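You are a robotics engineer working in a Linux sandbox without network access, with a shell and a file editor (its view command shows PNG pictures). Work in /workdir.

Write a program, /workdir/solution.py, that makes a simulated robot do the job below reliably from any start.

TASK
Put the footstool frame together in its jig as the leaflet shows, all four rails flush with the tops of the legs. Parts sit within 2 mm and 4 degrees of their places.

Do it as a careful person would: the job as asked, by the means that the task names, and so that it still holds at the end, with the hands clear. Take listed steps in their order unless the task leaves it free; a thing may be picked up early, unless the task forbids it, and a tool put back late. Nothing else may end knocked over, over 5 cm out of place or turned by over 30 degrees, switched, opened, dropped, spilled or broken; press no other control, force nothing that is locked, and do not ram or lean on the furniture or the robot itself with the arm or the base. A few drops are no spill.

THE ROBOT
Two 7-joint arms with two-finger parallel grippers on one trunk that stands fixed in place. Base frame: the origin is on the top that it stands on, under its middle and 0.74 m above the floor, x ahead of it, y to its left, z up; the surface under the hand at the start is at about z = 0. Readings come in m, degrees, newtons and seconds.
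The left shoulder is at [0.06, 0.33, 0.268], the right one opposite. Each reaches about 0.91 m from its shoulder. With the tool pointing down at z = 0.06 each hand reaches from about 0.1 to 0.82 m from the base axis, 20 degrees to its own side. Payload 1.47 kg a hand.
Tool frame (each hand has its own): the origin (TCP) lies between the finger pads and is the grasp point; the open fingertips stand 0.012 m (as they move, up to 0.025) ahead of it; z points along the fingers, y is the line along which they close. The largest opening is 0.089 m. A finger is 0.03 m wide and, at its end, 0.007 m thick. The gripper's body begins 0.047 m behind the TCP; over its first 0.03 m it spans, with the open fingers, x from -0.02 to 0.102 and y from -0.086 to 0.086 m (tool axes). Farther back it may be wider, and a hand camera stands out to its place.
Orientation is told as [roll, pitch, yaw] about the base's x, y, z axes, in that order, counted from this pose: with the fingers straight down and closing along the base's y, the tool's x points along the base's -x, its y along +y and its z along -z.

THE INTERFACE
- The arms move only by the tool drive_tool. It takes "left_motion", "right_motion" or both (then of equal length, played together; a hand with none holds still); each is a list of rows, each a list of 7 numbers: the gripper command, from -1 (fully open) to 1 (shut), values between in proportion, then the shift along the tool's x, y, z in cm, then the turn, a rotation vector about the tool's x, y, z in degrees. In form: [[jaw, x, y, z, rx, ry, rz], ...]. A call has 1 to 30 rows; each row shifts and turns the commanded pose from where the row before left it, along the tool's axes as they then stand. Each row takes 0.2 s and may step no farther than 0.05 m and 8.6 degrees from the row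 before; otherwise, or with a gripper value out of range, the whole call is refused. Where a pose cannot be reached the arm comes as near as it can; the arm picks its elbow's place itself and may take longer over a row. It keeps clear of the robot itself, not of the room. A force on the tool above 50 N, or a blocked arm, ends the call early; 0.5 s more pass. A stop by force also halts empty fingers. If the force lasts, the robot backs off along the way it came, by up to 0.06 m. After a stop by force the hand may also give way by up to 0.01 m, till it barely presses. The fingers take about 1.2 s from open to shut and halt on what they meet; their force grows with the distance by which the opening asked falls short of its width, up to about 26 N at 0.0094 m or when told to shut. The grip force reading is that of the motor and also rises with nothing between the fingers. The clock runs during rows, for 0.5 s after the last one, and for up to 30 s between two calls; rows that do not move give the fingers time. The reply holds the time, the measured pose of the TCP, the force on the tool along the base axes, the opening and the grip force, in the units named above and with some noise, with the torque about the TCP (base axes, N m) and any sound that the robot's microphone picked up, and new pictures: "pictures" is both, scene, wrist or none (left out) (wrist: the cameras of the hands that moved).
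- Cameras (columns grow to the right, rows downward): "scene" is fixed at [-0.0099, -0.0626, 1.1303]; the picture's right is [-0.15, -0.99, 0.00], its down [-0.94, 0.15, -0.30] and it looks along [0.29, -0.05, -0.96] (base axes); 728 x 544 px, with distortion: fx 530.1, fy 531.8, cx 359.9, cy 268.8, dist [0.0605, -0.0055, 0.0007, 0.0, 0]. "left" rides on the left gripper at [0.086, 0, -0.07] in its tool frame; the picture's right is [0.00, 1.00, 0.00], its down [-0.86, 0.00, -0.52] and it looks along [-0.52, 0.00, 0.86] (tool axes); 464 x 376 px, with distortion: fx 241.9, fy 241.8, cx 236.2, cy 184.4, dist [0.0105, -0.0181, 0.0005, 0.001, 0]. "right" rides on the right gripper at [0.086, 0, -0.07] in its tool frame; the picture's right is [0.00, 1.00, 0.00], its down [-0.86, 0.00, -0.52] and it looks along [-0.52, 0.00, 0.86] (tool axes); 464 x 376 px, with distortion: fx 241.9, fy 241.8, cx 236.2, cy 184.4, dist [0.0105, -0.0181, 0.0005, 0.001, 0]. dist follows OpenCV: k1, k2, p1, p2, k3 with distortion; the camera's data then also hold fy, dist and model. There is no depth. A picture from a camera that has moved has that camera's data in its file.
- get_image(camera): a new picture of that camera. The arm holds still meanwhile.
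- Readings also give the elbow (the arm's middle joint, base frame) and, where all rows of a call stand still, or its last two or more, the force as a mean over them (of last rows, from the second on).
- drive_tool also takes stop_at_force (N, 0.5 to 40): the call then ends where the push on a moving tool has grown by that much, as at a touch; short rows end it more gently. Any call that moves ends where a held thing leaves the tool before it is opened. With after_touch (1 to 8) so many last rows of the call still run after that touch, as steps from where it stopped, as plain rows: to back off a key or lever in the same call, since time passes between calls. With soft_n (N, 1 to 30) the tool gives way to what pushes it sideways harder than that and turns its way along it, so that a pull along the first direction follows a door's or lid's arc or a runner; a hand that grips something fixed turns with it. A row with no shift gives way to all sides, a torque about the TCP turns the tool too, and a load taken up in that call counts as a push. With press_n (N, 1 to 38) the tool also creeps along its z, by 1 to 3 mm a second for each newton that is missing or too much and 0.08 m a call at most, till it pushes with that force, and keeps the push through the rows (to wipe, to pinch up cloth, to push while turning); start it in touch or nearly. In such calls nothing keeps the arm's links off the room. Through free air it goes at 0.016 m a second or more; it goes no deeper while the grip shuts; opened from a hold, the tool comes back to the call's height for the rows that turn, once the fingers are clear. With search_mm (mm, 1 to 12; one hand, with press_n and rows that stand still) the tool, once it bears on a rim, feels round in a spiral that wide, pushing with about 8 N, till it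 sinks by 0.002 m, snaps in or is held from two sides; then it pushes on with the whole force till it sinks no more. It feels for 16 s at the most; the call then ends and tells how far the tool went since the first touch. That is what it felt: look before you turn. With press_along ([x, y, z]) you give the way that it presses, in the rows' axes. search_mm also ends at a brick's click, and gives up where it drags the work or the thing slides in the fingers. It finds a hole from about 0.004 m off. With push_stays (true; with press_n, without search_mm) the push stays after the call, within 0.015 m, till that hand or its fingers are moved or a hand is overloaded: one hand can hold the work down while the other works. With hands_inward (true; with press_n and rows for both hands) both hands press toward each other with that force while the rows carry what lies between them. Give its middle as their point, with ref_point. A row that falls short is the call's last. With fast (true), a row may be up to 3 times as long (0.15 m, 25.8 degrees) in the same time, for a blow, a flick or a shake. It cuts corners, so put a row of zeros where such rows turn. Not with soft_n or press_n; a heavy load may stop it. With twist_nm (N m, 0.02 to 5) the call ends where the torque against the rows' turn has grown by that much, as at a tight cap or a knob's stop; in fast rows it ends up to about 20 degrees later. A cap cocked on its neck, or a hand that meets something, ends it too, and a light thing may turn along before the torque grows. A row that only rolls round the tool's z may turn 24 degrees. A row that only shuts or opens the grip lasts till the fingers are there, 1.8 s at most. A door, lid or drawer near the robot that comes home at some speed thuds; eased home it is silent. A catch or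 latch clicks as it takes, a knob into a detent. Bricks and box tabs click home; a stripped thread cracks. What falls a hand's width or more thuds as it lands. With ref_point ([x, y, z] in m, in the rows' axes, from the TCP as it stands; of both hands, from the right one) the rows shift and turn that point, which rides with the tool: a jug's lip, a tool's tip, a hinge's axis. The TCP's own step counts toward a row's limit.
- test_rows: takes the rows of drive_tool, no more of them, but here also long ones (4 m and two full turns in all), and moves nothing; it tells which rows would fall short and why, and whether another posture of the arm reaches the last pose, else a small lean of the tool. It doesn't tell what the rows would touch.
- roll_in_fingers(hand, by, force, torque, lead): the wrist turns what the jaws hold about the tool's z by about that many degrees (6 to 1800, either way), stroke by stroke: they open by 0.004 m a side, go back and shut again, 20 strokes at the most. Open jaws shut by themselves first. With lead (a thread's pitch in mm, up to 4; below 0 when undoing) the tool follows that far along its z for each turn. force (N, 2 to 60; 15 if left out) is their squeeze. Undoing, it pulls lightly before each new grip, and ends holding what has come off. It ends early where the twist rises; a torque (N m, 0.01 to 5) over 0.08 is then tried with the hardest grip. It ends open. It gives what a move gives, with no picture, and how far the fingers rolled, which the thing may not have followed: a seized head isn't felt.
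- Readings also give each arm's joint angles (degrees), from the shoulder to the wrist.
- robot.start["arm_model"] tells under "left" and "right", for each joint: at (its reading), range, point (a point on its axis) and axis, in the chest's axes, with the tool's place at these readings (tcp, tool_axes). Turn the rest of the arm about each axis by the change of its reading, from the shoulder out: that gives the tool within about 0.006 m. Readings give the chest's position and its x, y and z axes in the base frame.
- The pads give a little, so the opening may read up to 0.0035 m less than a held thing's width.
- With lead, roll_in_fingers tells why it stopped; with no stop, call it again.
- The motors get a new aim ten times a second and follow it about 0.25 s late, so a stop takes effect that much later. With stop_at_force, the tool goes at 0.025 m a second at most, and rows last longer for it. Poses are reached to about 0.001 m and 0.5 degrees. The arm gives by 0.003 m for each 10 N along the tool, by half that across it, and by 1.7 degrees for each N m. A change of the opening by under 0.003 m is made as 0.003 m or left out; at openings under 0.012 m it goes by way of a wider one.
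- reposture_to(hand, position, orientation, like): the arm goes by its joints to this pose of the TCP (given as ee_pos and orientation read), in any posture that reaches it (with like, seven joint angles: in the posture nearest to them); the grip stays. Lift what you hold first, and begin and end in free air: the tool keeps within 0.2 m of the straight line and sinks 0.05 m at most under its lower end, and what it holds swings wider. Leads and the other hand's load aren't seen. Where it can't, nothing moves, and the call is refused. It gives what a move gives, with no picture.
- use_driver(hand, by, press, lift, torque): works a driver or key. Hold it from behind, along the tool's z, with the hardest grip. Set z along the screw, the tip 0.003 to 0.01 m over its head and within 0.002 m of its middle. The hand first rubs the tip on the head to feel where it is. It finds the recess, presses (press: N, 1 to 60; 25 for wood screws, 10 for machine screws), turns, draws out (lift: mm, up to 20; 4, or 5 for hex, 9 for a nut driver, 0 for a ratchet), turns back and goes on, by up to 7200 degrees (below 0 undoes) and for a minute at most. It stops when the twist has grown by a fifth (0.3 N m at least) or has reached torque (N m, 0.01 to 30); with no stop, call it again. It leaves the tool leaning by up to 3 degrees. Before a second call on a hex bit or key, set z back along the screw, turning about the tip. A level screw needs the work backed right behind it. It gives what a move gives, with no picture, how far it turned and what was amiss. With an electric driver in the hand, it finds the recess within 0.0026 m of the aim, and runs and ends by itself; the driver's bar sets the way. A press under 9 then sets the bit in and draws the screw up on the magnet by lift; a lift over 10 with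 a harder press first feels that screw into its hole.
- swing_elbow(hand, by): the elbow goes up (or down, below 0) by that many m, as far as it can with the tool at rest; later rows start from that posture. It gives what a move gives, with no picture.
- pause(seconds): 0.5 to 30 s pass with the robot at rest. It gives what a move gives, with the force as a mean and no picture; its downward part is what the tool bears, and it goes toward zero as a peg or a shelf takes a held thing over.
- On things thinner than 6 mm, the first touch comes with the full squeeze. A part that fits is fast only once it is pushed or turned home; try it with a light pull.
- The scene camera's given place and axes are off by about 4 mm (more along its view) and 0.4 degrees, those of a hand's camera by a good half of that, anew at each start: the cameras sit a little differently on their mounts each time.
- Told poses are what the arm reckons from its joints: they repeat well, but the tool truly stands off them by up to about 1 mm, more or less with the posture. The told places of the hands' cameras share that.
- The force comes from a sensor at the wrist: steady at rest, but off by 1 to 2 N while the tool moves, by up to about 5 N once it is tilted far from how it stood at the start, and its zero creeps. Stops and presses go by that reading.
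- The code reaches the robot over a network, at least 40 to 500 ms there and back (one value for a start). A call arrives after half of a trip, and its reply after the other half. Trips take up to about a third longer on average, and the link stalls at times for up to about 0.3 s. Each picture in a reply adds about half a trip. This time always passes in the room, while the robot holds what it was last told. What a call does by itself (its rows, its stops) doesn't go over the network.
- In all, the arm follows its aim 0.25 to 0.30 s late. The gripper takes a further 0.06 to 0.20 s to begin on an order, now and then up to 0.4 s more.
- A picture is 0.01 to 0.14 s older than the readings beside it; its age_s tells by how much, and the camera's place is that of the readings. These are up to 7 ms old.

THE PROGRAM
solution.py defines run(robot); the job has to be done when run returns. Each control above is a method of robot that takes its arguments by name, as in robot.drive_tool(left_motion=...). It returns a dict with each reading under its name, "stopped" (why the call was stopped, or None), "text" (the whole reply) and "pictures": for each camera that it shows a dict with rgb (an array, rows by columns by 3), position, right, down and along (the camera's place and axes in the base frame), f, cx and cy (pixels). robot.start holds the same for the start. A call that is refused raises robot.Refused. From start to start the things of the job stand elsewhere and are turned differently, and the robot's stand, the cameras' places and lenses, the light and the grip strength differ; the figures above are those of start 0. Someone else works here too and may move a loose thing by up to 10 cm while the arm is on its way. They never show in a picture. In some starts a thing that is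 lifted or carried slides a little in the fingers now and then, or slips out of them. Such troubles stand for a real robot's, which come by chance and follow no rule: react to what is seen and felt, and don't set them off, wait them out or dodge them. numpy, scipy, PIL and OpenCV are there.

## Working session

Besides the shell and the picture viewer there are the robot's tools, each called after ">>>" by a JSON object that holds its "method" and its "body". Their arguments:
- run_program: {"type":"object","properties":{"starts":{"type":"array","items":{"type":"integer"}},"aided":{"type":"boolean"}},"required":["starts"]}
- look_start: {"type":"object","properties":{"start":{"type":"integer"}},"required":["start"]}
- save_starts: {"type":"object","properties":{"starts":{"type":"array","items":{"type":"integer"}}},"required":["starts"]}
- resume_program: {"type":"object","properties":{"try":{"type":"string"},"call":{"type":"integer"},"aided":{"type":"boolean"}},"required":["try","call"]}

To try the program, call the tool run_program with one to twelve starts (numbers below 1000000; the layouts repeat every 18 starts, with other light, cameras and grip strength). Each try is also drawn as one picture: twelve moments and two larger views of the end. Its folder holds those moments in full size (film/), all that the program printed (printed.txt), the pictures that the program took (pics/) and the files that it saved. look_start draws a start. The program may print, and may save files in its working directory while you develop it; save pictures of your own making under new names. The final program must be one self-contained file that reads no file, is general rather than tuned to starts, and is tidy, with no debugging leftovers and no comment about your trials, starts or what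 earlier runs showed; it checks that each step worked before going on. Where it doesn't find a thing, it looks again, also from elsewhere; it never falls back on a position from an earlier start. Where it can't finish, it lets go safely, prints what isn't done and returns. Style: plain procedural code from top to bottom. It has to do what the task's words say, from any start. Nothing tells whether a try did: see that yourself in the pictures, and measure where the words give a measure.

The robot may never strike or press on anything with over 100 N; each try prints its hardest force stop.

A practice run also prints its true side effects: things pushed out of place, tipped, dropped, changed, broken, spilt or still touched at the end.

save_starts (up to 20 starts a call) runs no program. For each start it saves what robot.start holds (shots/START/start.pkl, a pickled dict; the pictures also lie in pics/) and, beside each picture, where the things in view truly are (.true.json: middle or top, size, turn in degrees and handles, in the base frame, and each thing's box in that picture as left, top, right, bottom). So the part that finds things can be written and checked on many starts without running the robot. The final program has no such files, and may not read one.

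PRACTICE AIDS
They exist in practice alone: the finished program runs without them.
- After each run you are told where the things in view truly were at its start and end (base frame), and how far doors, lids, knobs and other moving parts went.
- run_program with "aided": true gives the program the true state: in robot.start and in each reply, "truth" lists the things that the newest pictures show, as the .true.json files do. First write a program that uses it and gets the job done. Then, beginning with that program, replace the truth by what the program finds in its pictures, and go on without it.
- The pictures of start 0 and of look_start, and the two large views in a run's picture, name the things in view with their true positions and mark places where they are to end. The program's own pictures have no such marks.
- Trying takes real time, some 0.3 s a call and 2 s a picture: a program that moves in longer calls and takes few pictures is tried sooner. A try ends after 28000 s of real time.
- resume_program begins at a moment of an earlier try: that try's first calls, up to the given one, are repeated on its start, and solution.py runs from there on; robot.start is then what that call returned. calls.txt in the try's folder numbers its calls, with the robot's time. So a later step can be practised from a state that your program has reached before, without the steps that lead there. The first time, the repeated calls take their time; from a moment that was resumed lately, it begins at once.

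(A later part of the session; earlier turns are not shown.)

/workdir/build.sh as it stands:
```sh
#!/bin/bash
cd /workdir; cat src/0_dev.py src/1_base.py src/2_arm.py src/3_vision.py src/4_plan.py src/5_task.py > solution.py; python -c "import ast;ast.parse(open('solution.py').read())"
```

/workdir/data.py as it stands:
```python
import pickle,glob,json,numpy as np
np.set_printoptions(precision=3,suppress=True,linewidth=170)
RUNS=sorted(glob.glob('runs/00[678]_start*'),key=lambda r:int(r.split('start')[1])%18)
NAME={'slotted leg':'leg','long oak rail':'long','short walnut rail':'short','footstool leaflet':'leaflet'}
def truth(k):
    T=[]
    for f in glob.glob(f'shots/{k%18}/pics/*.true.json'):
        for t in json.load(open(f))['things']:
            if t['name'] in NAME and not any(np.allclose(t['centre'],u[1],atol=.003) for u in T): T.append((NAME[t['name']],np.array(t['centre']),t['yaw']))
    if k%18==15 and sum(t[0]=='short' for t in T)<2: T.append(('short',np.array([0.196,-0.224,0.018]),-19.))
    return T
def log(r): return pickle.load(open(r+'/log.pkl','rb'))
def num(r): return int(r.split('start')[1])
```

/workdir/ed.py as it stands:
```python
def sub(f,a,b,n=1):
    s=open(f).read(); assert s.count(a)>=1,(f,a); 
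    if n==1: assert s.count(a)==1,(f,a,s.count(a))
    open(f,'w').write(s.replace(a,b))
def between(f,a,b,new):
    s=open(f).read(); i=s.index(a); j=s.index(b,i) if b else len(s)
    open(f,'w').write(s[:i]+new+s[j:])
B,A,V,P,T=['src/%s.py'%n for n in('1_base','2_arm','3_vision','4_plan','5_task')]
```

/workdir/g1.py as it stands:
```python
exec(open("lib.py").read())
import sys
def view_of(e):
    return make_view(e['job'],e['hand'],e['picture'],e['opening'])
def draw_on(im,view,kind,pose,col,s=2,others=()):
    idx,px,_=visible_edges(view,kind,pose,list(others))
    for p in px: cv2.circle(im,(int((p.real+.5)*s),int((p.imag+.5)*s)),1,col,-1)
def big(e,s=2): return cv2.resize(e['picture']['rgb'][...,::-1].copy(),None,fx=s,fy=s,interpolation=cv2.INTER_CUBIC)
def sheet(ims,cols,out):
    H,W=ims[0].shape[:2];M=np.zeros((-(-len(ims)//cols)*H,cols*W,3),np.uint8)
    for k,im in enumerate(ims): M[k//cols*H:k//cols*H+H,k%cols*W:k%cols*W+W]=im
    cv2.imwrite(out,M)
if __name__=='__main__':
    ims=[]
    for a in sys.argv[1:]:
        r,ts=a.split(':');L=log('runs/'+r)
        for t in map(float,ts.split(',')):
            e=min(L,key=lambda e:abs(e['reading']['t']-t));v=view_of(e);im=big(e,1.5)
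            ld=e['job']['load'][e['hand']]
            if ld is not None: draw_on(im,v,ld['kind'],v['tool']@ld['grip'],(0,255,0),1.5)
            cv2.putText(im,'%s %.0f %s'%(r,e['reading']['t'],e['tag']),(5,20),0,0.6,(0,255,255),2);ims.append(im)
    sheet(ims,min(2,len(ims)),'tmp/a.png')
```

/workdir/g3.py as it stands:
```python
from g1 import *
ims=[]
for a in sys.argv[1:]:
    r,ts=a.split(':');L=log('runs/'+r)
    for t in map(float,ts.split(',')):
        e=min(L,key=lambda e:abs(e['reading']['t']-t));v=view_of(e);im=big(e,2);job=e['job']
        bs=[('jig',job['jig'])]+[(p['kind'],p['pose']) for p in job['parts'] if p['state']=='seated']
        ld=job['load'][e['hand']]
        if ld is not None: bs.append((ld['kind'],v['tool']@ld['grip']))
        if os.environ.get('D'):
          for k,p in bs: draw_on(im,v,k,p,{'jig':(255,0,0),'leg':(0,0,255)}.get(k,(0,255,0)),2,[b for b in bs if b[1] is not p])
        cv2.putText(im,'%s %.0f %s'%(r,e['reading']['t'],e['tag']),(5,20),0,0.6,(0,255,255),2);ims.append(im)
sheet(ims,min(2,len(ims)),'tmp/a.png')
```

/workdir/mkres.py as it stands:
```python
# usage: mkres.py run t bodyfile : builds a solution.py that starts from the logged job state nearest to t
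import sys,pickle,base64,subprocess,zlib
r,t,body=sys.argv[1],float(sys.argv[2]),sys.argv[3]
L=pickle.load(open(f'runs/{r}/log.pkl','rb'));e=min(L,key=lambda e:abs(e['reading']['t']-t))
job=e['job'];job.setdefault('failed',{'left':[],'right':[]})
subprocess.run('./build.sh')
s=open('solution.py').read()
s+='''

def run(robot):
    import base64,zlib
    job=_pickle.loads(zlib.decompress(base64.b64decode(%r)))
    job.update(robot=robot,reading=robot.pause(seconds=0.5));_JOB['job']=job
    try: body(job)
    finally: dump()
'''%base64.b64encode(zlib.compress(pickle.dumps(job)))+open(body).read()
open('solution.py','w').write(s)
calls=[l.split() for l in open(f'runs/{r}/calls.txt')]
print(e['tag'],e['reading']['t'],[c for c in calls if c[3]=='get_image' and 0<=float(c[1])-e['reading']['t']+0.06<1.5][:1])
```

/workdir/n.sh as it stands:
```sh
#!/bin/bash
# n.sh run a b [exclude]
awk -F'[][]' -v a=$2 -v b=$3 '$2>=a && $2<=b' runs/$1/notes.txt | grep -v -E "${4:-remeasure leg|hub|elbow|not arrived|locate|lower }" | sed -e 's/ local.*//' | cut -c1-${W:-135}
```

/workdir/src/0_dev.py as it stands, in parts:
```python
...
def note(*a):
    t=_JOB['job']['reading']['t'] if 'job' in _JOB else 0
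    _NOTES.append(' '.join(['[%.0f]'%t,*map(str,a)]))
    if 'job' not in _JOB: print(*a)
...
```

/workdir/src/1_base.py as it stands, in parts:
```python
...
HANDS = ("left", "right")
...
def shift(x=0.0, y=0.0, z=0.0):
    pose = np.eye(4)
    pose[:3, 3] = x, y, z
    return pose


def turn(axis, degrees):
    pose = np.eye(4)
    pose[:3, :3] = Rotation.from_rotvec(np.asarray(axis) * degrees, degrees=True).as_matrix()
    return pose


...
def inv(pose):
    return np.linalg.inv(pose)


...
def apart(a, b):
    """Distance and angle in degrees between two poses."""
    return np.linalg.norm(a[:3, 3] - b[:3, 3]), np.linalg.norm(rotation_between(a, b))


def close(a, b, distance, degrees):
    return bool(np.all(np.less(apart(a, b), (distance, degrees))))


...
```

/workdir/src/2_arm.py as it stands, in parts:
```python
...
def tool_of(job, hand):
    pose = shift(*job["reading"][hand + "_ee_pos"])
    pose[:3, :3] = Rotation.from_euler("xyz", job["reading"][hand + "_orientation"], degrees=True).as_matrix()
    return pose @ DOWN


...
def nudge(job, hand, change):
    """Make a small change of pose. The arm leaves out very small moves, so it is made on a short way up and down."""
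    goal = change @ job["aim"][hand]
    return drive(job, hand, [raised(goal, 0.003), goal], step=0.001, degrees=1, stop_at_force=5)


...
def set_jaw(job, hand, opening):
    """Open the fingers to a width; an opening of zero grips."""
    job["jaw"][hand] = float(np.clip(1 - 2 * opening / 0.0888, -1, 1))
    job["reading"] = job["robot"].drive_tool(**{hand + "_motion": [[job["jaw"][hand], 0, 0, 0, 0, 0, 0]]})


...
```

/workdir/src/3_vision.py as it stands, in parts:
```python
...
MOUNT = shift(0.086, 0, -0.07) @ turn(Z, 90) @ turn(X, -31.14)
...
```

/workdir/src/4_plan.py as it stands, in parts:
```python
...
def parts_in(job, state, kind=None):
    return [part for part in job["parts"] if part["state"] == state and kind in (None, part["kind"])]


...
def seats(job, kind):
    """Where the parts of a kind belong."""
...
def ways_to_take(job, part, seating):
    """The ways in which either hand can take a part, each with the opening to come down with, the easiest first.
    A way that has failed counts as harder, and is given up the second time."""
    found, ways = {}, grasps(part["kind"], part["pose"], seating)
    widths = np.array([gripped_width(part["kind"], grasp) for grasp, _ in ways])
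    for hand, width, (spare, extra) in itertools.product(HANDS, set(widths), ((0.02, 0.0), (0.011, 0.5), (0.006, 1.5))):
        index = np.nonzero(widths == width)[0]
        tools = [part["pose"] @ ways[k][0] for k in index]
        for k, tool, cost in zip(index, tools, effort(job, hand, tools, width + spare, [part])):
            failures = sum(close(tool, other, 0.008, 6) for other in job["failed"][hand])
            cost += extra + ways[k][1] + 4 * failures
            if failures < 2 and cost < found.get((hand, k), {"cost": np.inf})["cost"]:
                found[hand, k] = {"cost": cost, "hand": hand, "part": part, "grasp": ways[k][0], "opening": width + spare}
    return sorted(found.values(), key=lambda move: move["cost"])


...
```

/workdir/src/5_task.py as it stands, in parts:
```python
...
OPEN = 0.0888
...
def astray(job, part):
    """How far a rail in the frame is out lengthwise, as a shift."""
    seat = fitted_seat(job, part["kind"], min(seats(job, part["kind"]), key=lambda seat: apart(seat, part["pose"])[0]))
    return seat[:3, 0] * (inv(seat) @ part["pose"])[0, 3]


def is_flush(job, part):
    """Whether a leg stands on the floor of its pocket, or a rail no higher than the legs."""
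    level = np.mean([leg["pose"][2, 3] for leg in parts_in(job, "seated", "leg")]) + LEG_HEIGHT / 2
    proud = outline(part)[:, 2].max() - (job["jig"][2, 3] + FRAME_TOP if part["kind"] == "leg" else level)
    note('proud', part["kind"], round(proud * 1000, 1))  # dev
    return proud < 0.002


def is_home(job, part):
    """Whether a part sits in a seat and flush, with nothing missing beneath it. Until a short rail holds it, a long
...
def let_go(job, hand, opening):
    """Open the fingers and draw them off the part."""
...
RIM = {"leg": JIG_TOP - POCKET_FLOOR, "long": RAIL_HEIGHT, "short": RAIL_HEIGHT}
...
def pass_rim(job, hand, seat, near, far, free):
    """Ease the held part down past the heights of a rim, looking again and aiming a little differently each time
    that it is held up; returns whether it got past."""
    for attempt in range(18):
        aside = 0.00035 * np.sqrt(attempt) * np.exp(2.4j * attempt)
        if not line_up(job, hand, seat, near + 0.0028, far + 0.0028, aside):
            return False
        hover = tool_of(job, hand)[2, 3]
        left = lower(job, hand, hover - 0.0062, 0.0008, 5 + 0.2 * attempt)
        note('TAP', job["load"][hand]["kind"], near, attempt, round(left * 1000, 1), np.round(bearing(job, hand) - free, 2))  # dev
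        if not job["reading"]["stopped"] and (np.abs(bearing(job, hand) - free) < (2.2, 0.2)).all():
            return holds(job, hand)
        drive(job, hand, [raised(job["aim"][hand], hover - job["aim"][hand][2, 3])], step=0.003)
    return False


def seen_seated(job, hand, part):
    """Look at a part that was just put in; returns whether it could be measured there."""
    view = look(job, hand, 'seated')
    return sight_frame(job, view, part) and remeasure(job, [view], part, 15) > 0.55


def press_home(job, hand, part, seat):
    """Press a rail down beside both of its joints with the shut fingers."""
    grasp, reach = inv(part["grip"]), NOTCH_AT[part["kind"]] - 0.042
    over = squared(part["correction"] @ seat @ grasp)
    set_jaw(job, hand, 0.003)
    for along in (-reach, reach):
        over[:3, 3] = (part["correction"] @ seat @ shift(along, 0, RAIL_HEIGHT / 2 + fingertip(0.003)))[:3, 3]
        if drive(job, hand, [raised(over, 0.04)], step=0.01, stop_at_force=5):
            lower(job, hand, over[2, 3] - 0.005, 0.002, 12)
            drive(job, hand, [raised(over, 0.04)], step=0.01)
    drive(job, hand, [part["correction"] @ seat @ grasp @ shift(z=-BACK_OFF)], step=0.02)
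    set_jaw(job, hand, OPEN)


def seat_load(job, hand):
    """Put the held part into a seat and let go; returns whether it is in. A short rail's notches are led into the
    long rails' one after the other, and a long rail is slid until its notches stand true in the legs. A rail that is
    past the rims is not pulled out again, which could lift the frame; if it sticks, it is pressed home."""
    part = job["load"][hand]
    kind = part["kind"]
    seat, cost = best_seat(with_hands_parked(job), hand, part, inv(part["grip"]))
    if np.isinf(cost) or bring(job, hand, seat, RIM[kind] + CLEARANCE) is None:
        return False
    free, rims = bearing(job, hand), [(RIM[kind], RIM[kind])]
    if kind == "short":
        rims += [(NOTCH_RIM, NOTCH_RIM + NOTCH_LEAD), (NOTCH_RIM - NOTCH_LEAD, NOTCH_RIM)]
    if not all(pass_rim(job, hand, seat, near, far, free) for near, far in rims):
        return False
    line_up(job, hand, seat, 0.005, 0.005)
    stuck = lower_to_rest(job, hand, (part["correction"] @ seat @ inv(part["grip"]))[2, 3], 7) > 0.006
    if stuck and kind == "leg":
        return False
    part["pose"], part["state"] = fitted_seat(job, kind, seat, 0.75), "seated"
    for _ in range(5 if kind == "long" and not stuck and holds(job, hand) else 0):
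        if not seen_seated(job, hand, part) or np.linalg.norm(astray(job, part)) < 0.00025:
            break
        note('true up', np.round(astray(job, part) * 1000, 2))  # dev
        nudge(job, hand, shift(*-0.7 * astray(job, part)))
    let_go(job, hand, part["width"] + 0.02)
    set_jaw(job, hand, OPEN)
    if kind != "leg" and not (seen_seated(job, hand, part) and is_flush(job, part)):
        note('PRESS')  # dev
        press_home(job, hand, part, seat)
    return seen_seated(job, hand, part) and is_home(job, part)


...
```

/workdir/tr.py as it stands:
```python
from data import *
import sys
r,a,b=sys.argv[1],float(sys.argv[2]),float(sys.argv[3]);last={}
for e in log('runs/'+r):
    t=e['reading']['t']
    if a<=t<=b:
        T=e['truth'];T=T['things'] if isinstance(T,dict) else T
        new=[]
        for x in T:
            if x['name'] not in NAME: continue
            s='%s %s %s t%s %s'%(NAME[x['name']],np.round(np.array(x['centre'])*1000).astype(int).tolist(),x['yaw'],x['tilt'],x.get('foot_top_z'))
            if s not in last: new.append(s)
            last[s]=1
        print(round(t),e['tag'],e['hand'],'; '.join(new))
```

```bash
cd /workdir; X="hub|elbow|locate"; ./n.sh 020_start200 755 900 "$X|remeasure leg|found|grip \(" | head -36; python tr.py 020_start200 760 795 | cut -c1-220;  ./n.sh 020_start219 590 750 "$X|remeasure leg|found|grip \(|home. leg|proud leg"; ./n.sh 020_start225 450 562 "$X|remeasure leg|found|grip \(|home. leg|proud leg"
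```

```text
[758]    there (-1.1 0.0 -1.3 | -0.10 -0.19 0.20)
[759] lower 1.6 -> -0.2 [-0.1 -0.2  0.1] [-0.13, -0.02, 0.02]
[761] not arrived right [0.0056 0.3492] stopped in row 5 (right hand): the force on the tool changed by as much as was asked; the comma
[761] lower 6.9 -> 5.6 [-0.3  0.6  1.1] [-0.31, -0.02, 0.0]
[762] remeasure long (75.3 -1.7 144.0 | -0.01 0.00 90.00) 0.78 30
[762] true up [-0.  -1.4 -0. ]
[766] remeasure long (75.3 -0.8 144.0 | -0.01 -0.01 90.04) 0.74 30
[766] true up [-0.   -0.44 -0.  ]
[771] remeasure long (75.4 -0.6 144.1 | -0.00 -0.01 90.02) 0.78 27
[771] true up [-0.   -0.25 -0.  ]
[775] remeasure long (75.3 -0.8 144.1 | -0.00 -0.03 89.93) 0.62 31
[775] true up [-0.   -0.48 -0.  ]
[779] remeasure long (75.3 -0.8 144.1 | 0.00 -0.04 89.92) 0.62 32
[779] true up [-0.   -0.48 -0.  ]
[791] remeasure long (75.1 0.7 144.1 | 0.00 -0.06 89.88) 0.95 102
[791] proud long 0.1
[793] remeasure long (75.2 0.8 144.1 | 0.00 -0.07 89.88) 0.94 102
[793] home? long 0.9 [0.   1.08 0.  ]
[793] FAILED
[844] reposture left [ -4.7 -38.5 -14.4 117.   -9.2 100.3  12.2]
[889] reposture right [ -8.2 -37.9 -12.6 117.   -7.8 100.1  10.3]
[891] remeasure long (75.0 1.3 144.9 | -0.05 0.00 89.94) 0.92 909
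[891] remeasure long (-74.6 -0.6 145.0 | 0.01 0.13 90.28) 0.92 873
[891] remeasure short (-0.1 -105.2 143.8 | 0.00 -0.01 0.06) 0.14 477
[891] remeasure short (0.6 105.5 143.7 | -0.00 0.01 -0.15) 0.13 740
[891] home? leg 0.8 [ 0.21 -0.   -0.  ]
[891] proud leg 0.5
[891] home? leg 1.2 [ 0.8 -0.  -0. ]
[891] proud leg 0.9
[891] home? leg 0.7 [ 0.35 -0.   -0.  ]
[891] proud leg 0.5
[891] home? leg 0.5 [-0.09  0.    0.  ]
[891] proud leg 0.5
[891] home? long 1.6 [0.   1.29 0.  ]
[891] home? long 1.2 [ 0.   -0.32 -0.  ]
[891] proud long 0.7
762 seated right leg [405, -45, 87] 0.0 t0 [0.012, 0.162]; leg [405, -255, 87] 180.0 t0 [0.012, 0.162]; leg [255, -255, 87] -90.0 t0 [0.012, 0.162]; leg [255, -45, 87] -90.0 t0 [0.012, 0.162]; long [405, -151, 144] 90.0 
766 seated right long [405, -149, 144] 90.0 t0 [0.126, 0.163]
771 seated right 
775 seated right long [405, -149, 145] 90.0 t0 [0.126, 0.164]
779 seated right 
791 seated right long [405, -148, 144] 90.0 t0 [0.126, 0.162]
793 seated right 
[593]    there (0.1 -0.1 -0.4 | -0.02 0.03 -0.05)
[594] lower 1.9 -> 0.5 [ 0.3  0.1 -0.5] [0.02, 0.06, 0.04]
[597] not arrived right [0.0041 0.1244] stopped in row 9 (right hand): the force on the tool changed by as much as was asked; the comma
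[597] lower 7.2 -> 4.0 [0.5 0.3 0.5] [-0.01, 0.11, 0.04]
[599] remeasure long (75.2 0.4 144.0 | 0.01 -0.01 89.80) 0.85 29
[599] true up [0.  0.3 0. ]
[603] remeasure long (74.8 -0.4 144.0 | 0.00 -0.02 89.82) 0.85 28
[603] true up [-0.   -0.53 -0.  ]
[608] remeasure long (75.1 0.5 144.0 | 0.00 -0.02 89.74) 0.8 30
[608] true up [0.  0.4 0. ]
[613] remeasure long (74.7 -0.5 144.0 | -0.00 -0.01 89.76) 0.82 28
[613] true up [-0.   -0.58 -0.  ]
[618] remeasure long (74.8 -0.2 144.0 | 0.00 -0.01 89.75) 0.82 28
[618] true up [-0.  -0.3 -0. ]
[632] remeasure long (75.0 1.2 144.0 | 0.00 0.02 89.76) 0.88 105
[632] proud long 0.1
[634] remeasure long (75.1 1.1 144.0 | -0.01 0.03 89.76) 0.88 105
[634] home? long 1.1 [0.   1.01 0.  ]
[634] FAILED
[745] reposture right [ -4.6 -38.5 -14.3 117.   -9.3 100.3  12.4]
[748] remeasure long (75.0 1.2 144.5 | -0.03 0.01 89.79) 0.94 965
[748] remeasure long (-75.2 -2.8 144.4 | -0.00 0.00 89.77) 0.21 815
[748] remeasure short (-0.0 -105.0 144.1 | 0.00 0.01 0.04) 0.12 469
[748] remeasure short (0.2 105.5 143.5 | -0.01 -0.01 0.14) 0.19 735
[748] home? long 1.3 [0.   0.79 0.  ]
[748] proud long 0.5
[748] MOVE right long (231.4 -550.4 18.0 | 0.01 -0.01 179.80) (-40.0 0.0 12.9 | 180.00 0.00 180.00) 9.4 0.032 []
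[452]    there (0.4 0.7 -1.2 | -0.13 0.02 -0.21)
[453] lower 1.7 -> -0.2 [0.1 0.2 0. ] [-0.02, 0.03, 0.05]
[456] not arrived right [0.0032 0.4212] stopped in row 10 (right hand): the force on the tool changed by as much as was asked; the comm
[456] lower 6.9 -> 3.1 [-0.2 -0.3  1.1] [0.18, 0.07, 0.03]
[457] remeasure long (-75.0 -0.8 144.0 | 0.00 0.05 -89.99) 0.92 36
[457] true up [-0.   -0.63 -0.  ]
[461] remeasure long (-74.9 -0.0 143.9 | 0.00 0.04 -89.97) 0.86 38
[470] remeasure long (-75.2 -1.4 143.9 | 0.01 0.03 -90.06) 0.8 106
[470] proud long 0.2
[472] remeasure long (-75.5 -1.2 143.9 | 0.01 0.02 -90.02) 0.87 106
[472] home? long 1.3 [-0.   -1.22 -0.  ]
[472] FAILED
[477] reposture right [-15.1 -37.3  -8.8 116.9  -5.3  99.9   7.1]
[520] reposture left [  1.6 -39.5 -17.6 116.9 -11.6 101.   15.5]
[561] remeasure long (-74.9 -1.0 144.4 | -0.05 0.00 -89.97) 0.89 975
[561] remeasure long (74.7 -0.4 144.4 | -0.00 -0.01 89.66) 0.3 1033
[561] remeasure short (0.0 -105.2 144.9 | 0.01 -0.02 -0.16) 0.23 591
[561] remeasure short (0.3 105.1 143.8 | -0.00 0.00 -0.10) 0.19 795
[561] home? long 1.0 [ 0. -1. -0.]
[561] MOVE right long (255.9 -101.3 144.4 | -0.06 -0.05 -90.08) (-40.0 0.0 12.9 | 180.00 0.00 180.00) 5.0 0.032 []
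```

```bash
cd /workdir; ./n.sh 020_start200 370 402 "hub|elbow|locate" | cut -c1-130; python tr.py 020_start200 370 410 | cut -c1-220
```

```text
[380] grip (0.1 0.1 -0.0 | 0.06 -0.19 0.01) 0.8
[384] grip (0.1 0.0 -0.1 | 0.05 -0.15 0.01) 0.81
[384] remeasure leg (-74.9 -105.5 86.9 | 0.03 -0.05 0.10) 0.0 0
[384] line up (-1.6 0.3 43.5 | 0.09 -0.01 0.18) target (-75.0 105.0 87.0 | 0.00 0.00 -90.00)
[388] grip (0.2 0.0 -0.1 | 0.02 0.01 0.02) 0.8
[388] remeasure leg (-74.9 -105.5 86.9 | 0.03 -0.05 0.10) 0.0 0
[388] line up (-0.8 -0.3 20.1 | 0.04 0.02 0.15) target (-75.0 105.0 87.0 | 0.00 0.00 -90.00)
[391]    there (0.1 -0.5 0.3 | 0.04 0.01 -0.25)
[393] lower 6.0 -> 0.7 [-0.2  0.2 -1.1] [-0.01, 0.04, 0.01]
[393] TAP leg 0.013999999999999999 0 0.7 [ 0.4  -0.02]
[395] grip (0.1 -0.0 -0.1 | 0.01 -0.01 0.01) 0.8
[395] line up (-0.1 -0.1 11.6 | 0.05 0.10 -0.36) target (-75.0 105.0 87.0 | 0.00 0.00 -90.00)
[398] not arrived left [0.0053 0.281 ] stopped in row 4 (left hand): the force on the tool changed by as much as was asked; the co
[398]    there (-0.2 -0.3 5.3 | 0.05 0.10 -0.26)
[400] not arrived left [0.0066 0.3272] stopped in row 3 (left hand): the force on the tool changed by as much as was asked; the co
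[400] lower 7.4 -> 6.6 [-0.1  0.2 -1.5] [0.01, 0.0, 0.0]
[401] not arrived left [0.0132 0.1279] stopped in row 4 (left hand): the force on the tool changed by as much as was asked; the co
[401] lower 12.5 -> 13.2 [-0.2  0.5 -0.3] [0.02, 0.03, 0.03]
[401] FAILED
380 brought left leg [405, -45, 87] 0.0 t0 [0.012, 0.162]; leg [405, -255, 87] 180.0 t0 [0.012, 0.162]; leg [255, -255, 87] -90.0 t0 [0.012, 0.162]; leg [256, -45, 131] -90.0 t0 [0.056, 0.206]; long [333, -342, 18] 0.0 t
384 seat left 
388 seat left leg [255, -46, 108] -90.0 t0 [0.033, 0.183]
395 seat left leg [256, -46, 100] -91.0 t0 [0.025, 0.175]
405 empty left leg [256, -46, 139] -90.0 t0 [0.064, 0.214]
```

```bash
cd /workdir; cat > tu.py <<'E'
from gd import *
import glob,re
for r in sorted(glob.glob('runs/%s_start*'%sys.argv[1])):
    if not os.path.exists(r+'/log.pkl'): continue
    L=log(r);line='';prev=None
    for k,e in enumerate(L[:-1]):
        if e['tag']!='seated': 
            if line: print(r[5:],line)
            line='';continue
        ld=e['job']['load'][e['hand']]
        if ld is not None and ld['kind']=='long': cur=ld['pose']
        elif not line: continue
        nxt=min(parts_in(L[k+1]['job'],'seated','long')+parts_in(L[k+1]['job'],'loose','long'),key=lambda p:apart(p['pose'],cur)[0])
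        J=inv(e['job']['jig']);tool=tool_of({'reading':e['reading']},e['hand'])
        leg=min(parts_in(L[k+1]['job'],'seated','leg'),key=lambda p:apart(p['pose'],tool@MOUNT)[0])
        f=e['reading'][e['hand']+'_wrist_force']
        if not line: line='%.0f:'%e['reading']['t']
        line+=' [%s rail %.1f leg %.1f tcp %.1f z %.1f f %.1f]'%('held' if ld else 'free',(J@nxt['pose'])[1,3]*1000,(abs((J@leg['pose'])[1,3])-0.105)*1000*np.sign((J@leg['pose'])[1,3]),((J@tool)[1,3]-0.04*np.sign((J@tool)[1,3]))*1000,tool[2,3]*1000-157,f[2]) if ld or 'free' not in line else ''
E
python tu.py 020 | sed -e 's/held //g; s/rail //g; s/_start/\//' | cut -c1-260
```

```text
020/200 682: [1.0 leg 0.2 tcp 0.7 z -1.3 f 0.1] [-0.5 leg 0.1 tcp -0.4 z -1.0 f -0.8] [-0.3 leg 0.1 tcp -0.3 z -1.0 f -1.0] [free -0.6 leg 0.0 tcp -0.7 z 73.8 f -0.1]
020/200 762: [-1.7 leg -0.9 tcp -0.6 z 0.7 f 0.8] [-0.8 leg -0.8 tcp 0.8 z 0.8 f 0.4] [-0.6 leg -0.8 tcp 0.9 z 0.8 f 0.5] [-0.8 leg -0.8 tcp 1.2 z 1.4 f -0.2] [-0.8 leg -0.8 tcp 1.1 z 1.4 f -0.2] [free 0.7 leg -0.8 tcp 3.4 z 76.1 f 0.0]
020/200 949: [-0.1 leg -0.4 tcp 0.8 z -0.1 f 0.2] [free -0.2 leg -0.4 tcp 0.5 z 74.3 f 0.3]
020/201 525: [0.2 leg -0.0 tcp 1.1 z -1.3 f -0.4] [-0.1 leg -0.1 tcp 1.2 z -1.2 f -0.9] [free 0.1 leg 0.1 tcp 0.8 z 74.7 f -0.9]
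020/201 602: [0.6 leg 0.1 tcp 1.7 z -0.6 f -0.3] [-0.0 leg 0.1 tcp 1.0 z -0.6 f -0.9] [free -0.3 leg 0.2 tcp 0.7 z 74.5 f -0.7]
020/214 428: [-0.6 leg 0.2 tcp -0.5 z 0.2 f 0.8] [0.2 leg 0.2 tcp 0.3 z 0.4 f 0.5] [free -1.3 leg 0.2 tcp 1.1 z 75.0 f 0.2]
020/214 496: [0.1 leg -0.0 tcp -0.1 z -0.9 f 0.3] [-0.2 leg -0.1 tcp -0.4 z -0.9 f 0.9] [free -0.5 leg -0.0 tcp -0.5 z 73.9 f -0.3]
020/219 599: [0.4 leg 0.3 tcp 1.1 z -1.9 f 0.1] [-0.4 leg 0.3 tcp 0.4 z -1.8 f -0.7] [0.5 leg 0.3 tcp 1.3 z -1.7 f -0.2] [-0.5 leg 0.3 tcp 0.2 z -1.7 f -0.9] [-0.2 leg 0.3 tcp 0.4 z -1.9 f -0.4] [free 1.2 leg 0.3 tcp 1.2 z 72.8 f -0.1]
020/219 833: [0.2 leg -0.1 tcp 0.2 z -1.8 f 0.4] [free 0.4 leg -0.1 tcp -0.1 z 73.2 f 0.4]
020/221 623: [-1.3 leg -0.9 tcp -1.9 z -0.9 f 1.6] [-0.9 leg -0.9 tcp -1.9 z -0.6 f 0.0] [free -0.9 leg -0.9 tcp 0.8 z 73.9 f 0.7]
020/221 692: [-1.3 leg -0.5 tcp -3.9 z -1.0 f -0.3] [-1.3 leg -0.6 tcp -3.9 z -0.9 f -0.3] [-0.2 leg -0.8 tcp -2.5 z -1.1 f 0.2] [-0.8 leg -1.0 tcp -3.0 z -1.2 f -0.1] [free -0.9 leg -1.1 tcp -1.8 z 74.1 f 0.5]
020/222 390: [0.4 leg -0.5 tcp 0.7 z -0.8 f -0.5] [-0.6 leg -0.6 tcp -0.3 z -0.8 f -1.0] [free -0.5 leg -0.6 tcp -0.4 z 74.4 f -0.4]
020/222 454: [0.9 leg 0.2 tcp 1.0 z -2.1 f 0.3] [0.2 leg 0.1 tcp 0.4 z -1.9 f -0.3] [free -0.2 leg 0.1 tcp 0.2 z 72.9 f -0.2]
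020/223 393: [2.3 leg 0.4 tcp 0.2 z 2.9 f 1.4] [0.5 leg 0.3 tcp -1.7 z 3.0 f 1.3] [0.9 leg 0.4 tcp -1.4 z 3.1 f 0.9] [0.2 leg 0.4 tcp -2.2 z 3.4 f 0.7] [free -0.3 leg 0.3 tcp -4.4 z 78.0 f -0.1]
020/223 468: [-0.1 leg 0.1 tcp -1.2 z 1.5 f 0.2] [free -0.1 leg 0.1 tcp -3.4 z 76.6 f 0.0]
020/224 500: [0.1 leg -0.3 tcp -0.7 z 0.6 f 0.5] [-0.6 leg -0.2 tcp -1.3 z 0.7 f -0.4] [-0.5 leg -0.2 tcp -1.1 z 0.6 f -0.2] [-0.5 leg -0.2 tcp -1.2 z 0.8 f -1.0] [0.8 leg -0.3 tcp -0.1 z 1.1 f -1.2] [free -0.7 leg -0.4 tcp -0.5 z 75.6 f -0.1]
020/224 603: [-0.3 leg -0.4 tcp -0.8 z -0.2 f -0.2] [free -0.8 leg -0.4 tcp -0.6 z 74.5 f -1.3]
020/225 457: [-0.8 leg -0.1 tcp 0.7 z 0.7 f 0.9] [-0.0 leg -0.2 tcp 1.6 z 0.8 f 1.5] [free -1.4 leg -0.0 tcp 2.0 z 75.5 f 0.2]
020/225 632: [-1.0 leg 0.0 tcp -0.1 z -0.7 f -0.4] [-0.9 leg -0.0 tcp 0.0 z -0.7 f -0.6] [-1.0 leg -0.1 tcp 0.0 z -0.3 f -0.4] [-0.3 leg -0.1 tcp 0.7 z -0.2 f -0.3] [free -0.1 leg -0.1 tcp 2.5 z 74.8 f 0.2]
020/225 815: [-0.5 leg -0.2 tcp 0.8 z -0.4 f 0.9] [free -0.6 leg -0.1 tcp 0.3 z 74.1 f 0.2]
020/226 528: [-0.7 leg -0.6 tcp 17.0 z 0.1 f 0.1] [-0.3 leg -0.7 tcp 17.4 z 0.2 f -0.3] [free -0.2 leg -0.6 tcp 21.6 z 75.1 f -0.1]
020/226 638: [-0.8 leg 0.6 tcp -13.7 z 0.9 f 0.1] [0.1 leg 0.6 tcp -13.2 z 1.3 f 0.5] [free -0.0 leg 0.7 tcp -19.0 z 75.4 f -0.4]
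020/227 397: [0.8 leg 0.3 tcp -1.0 z -1.1 f 0.0] [0.4 leg 0.2 tcp -1.4 z -1.1 f -0.5] [-0.3 leg 0.1 tcp -1.8 z -1.1 f 0.1] [0.1 leg -0.0 tcp -1.5 z -1.2 f -0.8] [free -0.7 leg -0.2 tcp -1.4 z 73.9 f -0.2]
020/227 465: [-0.1 leg 0.2 tcp -0.8 z -1.0 f -0.4] [free -0.5 leg 0.2 tcp -1.0 z 74.0 f -0.6]
020/233 622: [1.1 leg 0.0 tcp 1.0 z 1.5 f 1.0] [0.4 leg 0.0 tcp 0.6 z 1.8 f 0.4] [-0.4 leg -0.0 tcp -0.4 z 2.0 f 1.1] [free -0.5 leg -0.2 tcp 17.0 z 74.4 f 0.0]
020/233 707: [-0.1 leg -0.6 tcp 0.1 z 1.5 f 1.1] [-0.3 leg -0.6 tcp -0.0 z 1.5 f 1.1] [free -0.6 leg -0.8 tcp -21.5 z 72.8 f 0.0]
```

```bash
cd /workdir; cat > tv.py <<'E'
from gd import *
for a in sys.argv[1:]:
    r,t0,t1=a.split(':');L=log('runs/'+r);s=r+' '
    for e in L:
        if float(t0)<=e['reading']['t']<=float(t1):
            T=e['truth'];T=T['things'] if isinstance(T,dict) else T
            tool=tool_of({'reading':e['reading']},e['hand'])
            x=min([x for x in T if NAME.get(x['name'])=='long'],key=lambda x:np.linalg.norm(x['centre']-tool[:3,3]))
            legs=sorted([y for y in T if NAME.get(y['name'])=='leg' and abs(y['centre'][0]-x['centre'][0])<0.02],key=lambda y:y['centre'][1])
            s+='\n  %.0f %s rail y %.0f %s jig y %.1f legs %s'%(e['reading']['t'],'held' if e['job']['load'][e['hand']] else 'free',x['centre'][1]*1000,x['foot_top_z'],e['job']['jig'][1,3]*1000,[(round(y['centre'][1]*1000),y['foot_top_z'][1]) for y in legs])
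    print(s)
E
python tv.py 020_start214:427:447 020_start219:598:633 020_start224:499:535 020_start225:456:471; D=1 python g3.py 020_start219:618,632 020_start225:461,470
```

```text
020_start214 
  428 held rail y 49 [0.126, 0.165] jig y 49.5 legs [(-55, 0.162), (155, 0.162)]
  432 held rail y 50 [0.126, 0.165] jig y 49.5 legs [(-55, 0.162), (155, 0.162)]
  440 free rail y 49 [0.126, 0.162] jig y 49.5 legs [(-55, 0.162), (155, 0.162)]
  442 free rail y 49 [0.126, 0.162] jig y 49.5 legs [(-55, 0.162), (155, 0.162)]
020_start219 
  599 held rail y -149 [0.126, 0.162] jig y -150.1 legs [(-255, 0.162), (-44, 0.162)]
  603 held rail y -150 [0.126, 0.162] jig y -150.1 legs [(-255, 0.162), (-44, 0.162)]
  608 held rail y -149 [0.126, 0.162] jig y -150.1 legs [(-255, 0.162), (-44, 0.162)]
  613 held rail y -150 [0.126, 0.162] jig y -150.1 legs [(-255, 0.162), (-45, 0.162)]
  618 held rail y -150 [0.126, 0.162] jig y -150.1 legs [(-255, 0.162), (-45, 0.162)]
  632 free rail y -149 [0.126, 0.162] jig y -150.1 legs [(-255, 0.162), (-45, 0.162)]
020_start224 
  500 held rail y -50 [0.126, 0.162] jig y -48.7 legs [(-155, 0.162), (55, 0.162)]
  505 held rail y -51 [0.126, 0.162] jig y -48.7 legs [(-155, 0.162), (55, 0.162)]
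  509 held rail y -51 [0.126, 0.162] jig y -48.7 legs [(-155, 0.162), (55, 0.162)]
  514 held rail y -51 [0.126, 0.162] jig y -48.7 legs [(-155, 0.162), (55, 0.162)]
  518 held rail y -50 [0.126, 0.163] jig y -48.7 legs [(-155, 0.162), (55, 0.162)]
  531 free rail y -51 [0.126, 0.162] jig y -48.7 legs [(-155, 0.162), (55, 0.162)]
  533 free rail y -51 [0.126, 0.162] jig y -48.7 legs [(-155, 0.162), (55, 0.162)]
020_start225 
  457 held rail y -101 [0.126, 0.164] jig y -100.6 legs [(-205, 0.162), (5, 0.162)]
  461 held rail y -100 [0.126, 0.165] jig y -100.6 legs [(-205, 0.162), (5, 0.162)]
  470 free rail y -101 [0.126, 0.162] jig y -100.6 legs [(-205, 0.162), (5, 0.162)]
```

View /workdir/tmp/a.png

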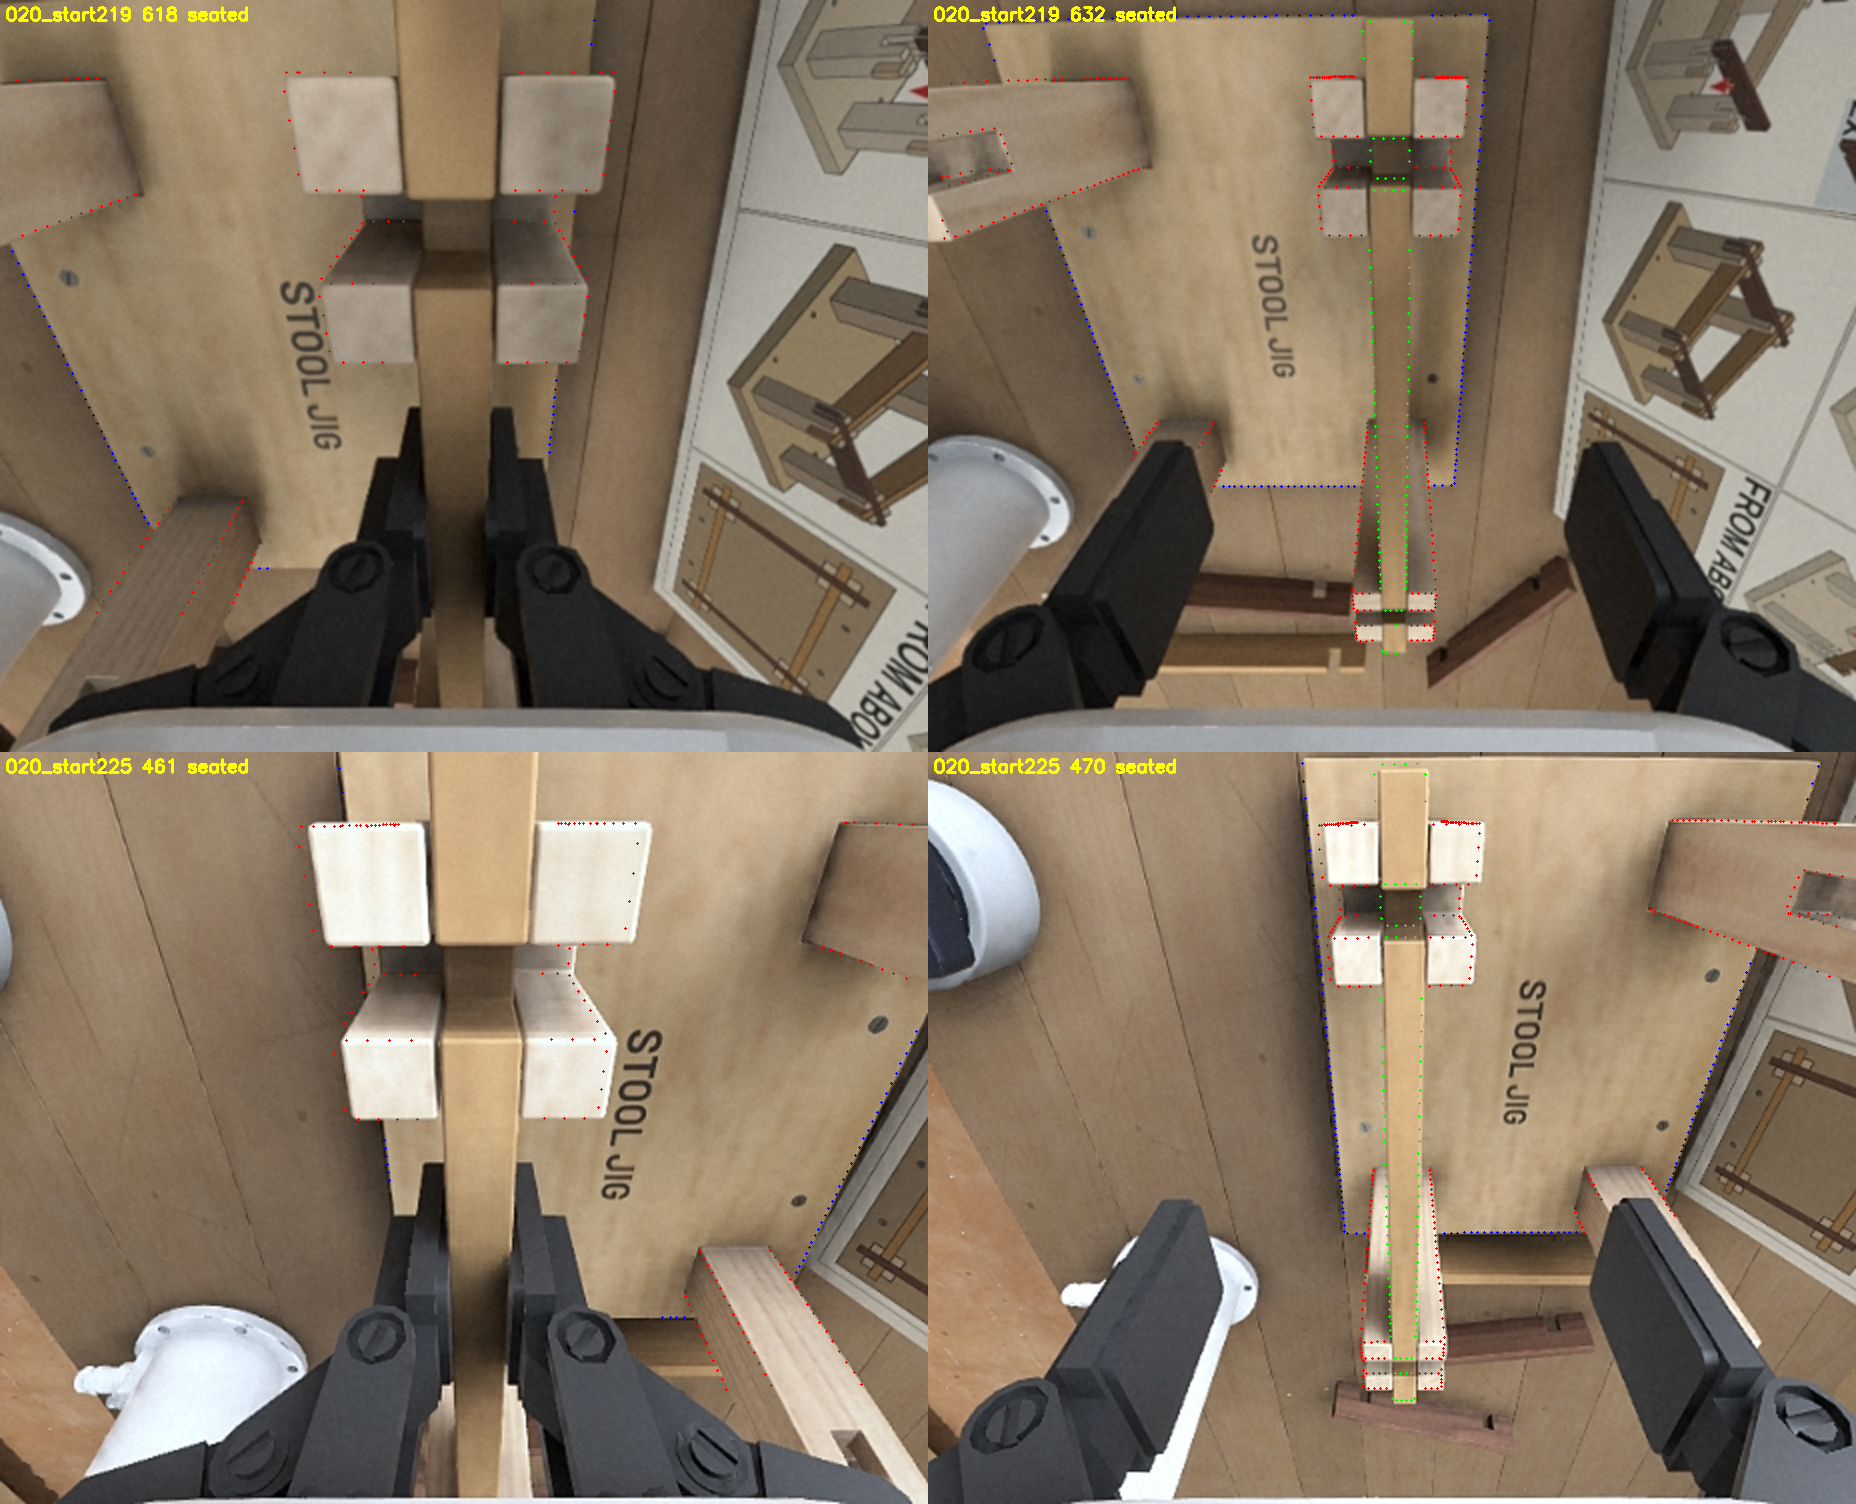

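```bash
cd /workdir; python - <<'E'
from ed import *
between(T,'''    for _ in range(5 if kind == "long" and not stuck''','''    let_go(job, hand, part["width"] + 0.02)
    set_jaw(job, hand, OPEN)''','''    if kind == "long" and not stuck:
        true_up(job, hand, part)
''')
sub(T,'''def press_home(''','''def true_up(job, hand, part):
    """Slide a long rail along its slots until, with the fingers loosened, it lies with its notches true in the legs."""
    for _ in range(6):
        set_jaw(job, hand, part["width"] + 0.006)
        if not seen_seated(job, hand, part) or np.linalg.norm(astray(job, part)) < 0.00035:
            return
        note('true up', np.round(astray(job, part) * 1000, 2))  # dev
        set_jaw(job, hand, 0)
        nudge(job, hand, shift(*-0.8 * astray(job, part)))


def press_home(''')
sub(T,'''    if kind != "leg" and not (seen_seated(job, hand, part) and is_flush(job, part)):
        note('PRESS')  # dev
        press_home(job, hand, part, seat)
    return seen_seated(job, hand, part) and is_home(job, part)
''','''    seen = seen_seated(job, hand, part)
    if kind != "leg" and not (seen and is_flush(job, part)):
        note('PRESS')  # dev
        press_home(job, hand, part, seat)
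        seen = seen_seated(job, hand, part)
    return seen and is_home(job, part)
''')
sub(T,'''    """Put the held part into a seat and let go; returns whether it is in. A short rail's notches are led into the
    long rails' one after the other, and a long rail is slid until its notches stand true in the legs. A rail that is
    past the rims is not pulled out again, which could lift the frame; if it sticks, it is pressed home."""''',
'''    """Put the held part into a seat and let go; returns whether it is in. A short rail's notches are led into the
    long rails' one after the other. A rail that is past the rims is not pulled out again, which could lift the frame;
    if it sticks, it is pressed home."""''')
sub(T,'''    that it is held up; returns whether it got past."""
    for attempt in range(18):''','''    that it is held up; returns whether it got past."""
    depth = 0.009 if near == RIM[job["load"][hand]["kind"]] else 0.0062
    for attempt in range(18):''')
sub(T,'hover - 0.0062, 0.0008','hover - depth, 0.0008')
sub(P,'''            failures = sum(close(tool, other, 0.008, 6) for other in job["failed"][hand])
            cost += extra + ways[k][1] + 4 * failures
''','''            failures = sum(close(tool, other, 0.008, 6) for other in job["failed"][hand])
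            cost += extra + ways[k][1] + 4 * sum(apart(tool, other)[0] < 0.03 for other in job["failed"][hand])
''')
sub(P,'''    A way that has failed counts as harder, and is given up the second time."""''','''    Ways near one that has failed count as harder, and one that has failed twice is given up."""''')
E
cat > mv.py <<'E'
from gd import *
import glob
for r in sorted(glob.glob('runs/0[012][0-9]_start*')):
    f=r+'/notes.txt' if os.path.exists(r+'/notes.txt') else r+'/printed.txt'
    if int(r[5:8])<14 or not os.path.exists(f): continue
    for l in open(f):
        if 'recheck' in l:
            w=l.split();
            try:
                if float(w[-2])<0.3 and int(w[-1])>60: print(r,l.strip())
            except: pass
E
python mv.py
```

```text
runs/014_start1 [1093|1521] recheck long (-1.5 0.5 -0.0 | -0.00 -0.01 0.75) 0.21 82
runs/014_start5 [1004|1293] recheck leg (-0.8 0.3 0.0 | -0.00 0.00 -0.10) 0.08 135
runs/014_start5 [1591|2010] recheck leg (-1.5 2.2 0.0 | -0.01 -0.00 -0.13) 0.06 139
runs/018_start6 [550|883] recheck short (1.4 -0.7 0.0 | 0.00 -0.01 0.32) 0.26 107
runs/019_start6 [574] recheck short (0.9 0.6 0.1 | -0.01 -0.01 -0.10) 0.29 107
```

```bash
cd /workdir; cat > mv2.py <<'E'
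from gd import *
import glob
for r in sorted(glob.glob('runs/0[012][0-9]_start*')):
    if not os.path.exists(r+'/log.pkl'): continue
    try: L=log(r)
    except Exception as ex: continue
    if not L or not isinstance(L[0],dict) or not L[0].get('truth'): continue
    T0=truth(num(r));seen=set()
    for e in L:
        if e.get('tag') in('gripped',) and len(seen)>50: break
        T=e.get('truth')
        if not T: continue
        T=T['things'] if isinstance(T,dict) else T
        for x in T:
            if x['name'] not in NAME: continue
            c=np.array(x['centre'])
            if x['foot_top_z'][0]>0.008 and NAME[x['name']]!='leaflet': continue
            if min([np.linalg.norm(c-t[1]) for t in T0 if t[0]==NAME[x['name']]]+[9])>0.006:
                key=(NAME[x['name']],*np.round(c*50))
                if key not in seen: seen.add(key);print(r[5:],round(e['reading']['t']),e['tag'],NAME[x['name']],c,x['yaw'])
E
python mv2.py | head -60
```

```text
019_start14 202 stood long [0.431 0.45  0.018] -180.0
019_start17 383 tour long [ 0.31  -0.314  0.018] -6.0
019_start198 429 stood leg [0.333 0.3   0.075] -90.0
019_start198 624 stood leg [0.383 0.3   0.075] -91.0
019_start198 1083 tour short [ 0.304 -0.233  0.018] -179.0
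019_start201 15 tour leg [0.107 0.178 0.075] -56.0
019_start201 175 stood long [ 0.232 -0.549  0.018] 0.0
019_start201 569 gripped long [ 0.232 -0.55   0.018] 0.0
019_start201 839 tour short [ 0.321 -0.541  0.018] -45.0
019_start201 1314 stood short [ 0.331 -0.549  0.018] 0.0
019_start207 14 tour leg [0.181 0.076 0.075] 113.0
019_start213 758 stood short [ 0.331 -0.148  0.018] 0.0
019_start5 307 stood long [ 0.53  -0.551  0.018] -90.0
019_start5 500 stood long [ 0.329 -0.6    0.018] 135.0
019_start5 981 stood leg [0.33  0.15  0.075] -180.0
019_start5 1309 tour long [ 0.459 -0.525  0.043] 5.0
019_start5 1768 tour short [ 0.149 -0.536  0.018] -82.0
020_start200 429 stood leg [0.331 0.151 0.075] -45.0
020_start201 15 tour leg [0.107 0.178 0.075] -56.0
020_start201 172 stood long [ 0.231 -0.549  0.018] 0.0
020_start201 561 gripped long [ 0.231 -0.55   0.018] 0.0
020_start219 17 tour leg [0.106 0.178 0.075] -56.0
020_start219 193 stood long [ 0.232 -0.551  0.018] 0.0
020_start221 152 stood long [ 0.531 -0.551  0.018] -90.0
020_start221 319 stood long [ 0.33  -0.6    0.018] 135.0
020_start221 656 gripped long [ 0.53  -0.551  0.018] -90.0
020_start223 515 tour short [ 0.322 -0.172  0.018] 2.0
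020_start224 756 stood short [ 0.282 -0.501  0.018] -90.0
020_start225 14 tour leg [0.181 0.076 0.075] 113.0
020_start226 375 tour long [ 0.389 -0.164  0.006] -166.0
020_start233 183 stood leg [ 0.531 -0.551  0.075] 45.0
020_start233 832 tour short [ 0.196 -0.528  0.006] -15.0
```

```bash
cd /workdir; grep -n "proud\|MOVE" runs/020_start222/notes.txt | cut -c1-100 | tail -22 | head -12; cat > tmp/body.py <<'E'
def body(job):
    part=[p for p in job['parts'] if p['kind']=='short' and p['state']=='seated'][0]
    hand=min(HANDS,key=lambda h:apart(tool_of(job,h),part['pose'])[0])
    seat=min([s@turn(Z,y) for s in seats(job,'short') for y in (0,180)],key=lambda s:np.abs(s-part['pose']).sum())
    press_home(job,hand,part,seat)
    print(seen_seated(job,hand,part),is_home(job,part))
    print('\n'.join(_NOTES))
E
python - <<'E'
from data import *
for e in log('runs/020_start222'):
    if e['tag']=='seated': print(e['reading']['t'],end=' ')
E
```

```text
107:[278] MOVE left leg (499.7 399.5 74.9 | -0.03 -0.03 43.87) (0.0 0.0 50.0 | 180.00 0.00 -0.00) 7.
134:[333] proud leg -0.2
135:[333] MOVE right long (348.4 -181.5 18.5 | 0.00 -0.01 7.60) (40.0 -0.0 12.9 | 180.00 0.00 -0.00)
172:[401] proud long 0.1
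177:[402] proud long 0.2
178:[402] MOVE right long (334.5 -437.3 18.3 | -0.00 -0.00 173.57) (-40.0 0.0 12.9 | 180.00 0.00 180
212:[465] proud long 0.3
217:[467] proud long 0.4
218:[467] MOVE left short (225.0 -251.3 18.4 | -0.02 -0.01 -3.30) (28.0 -0.0 15.9 | 180.00 15.00 -0.
260:[541] proud short 0.2
266:[542] proud short 0.2
267:[542] MOVE right short (301.1 -330.7 18.2 | -0.03 -0.00 7.18) (28.0 -0.0 12.9 | 180.00 0.00 -0.0
167.8 226.1 278.0 333.1 390.0 393.3 400.8 402.1 454.0 457.3 465.3 466.6 540.9 542.2 613.4 614.7 
```

```bash
cd /workdir; python mkres.py 020_start222 540.9 tmp/body.py
```

```text
seated 540.9 [['387', '541.0', 's', 'get_image']]
```

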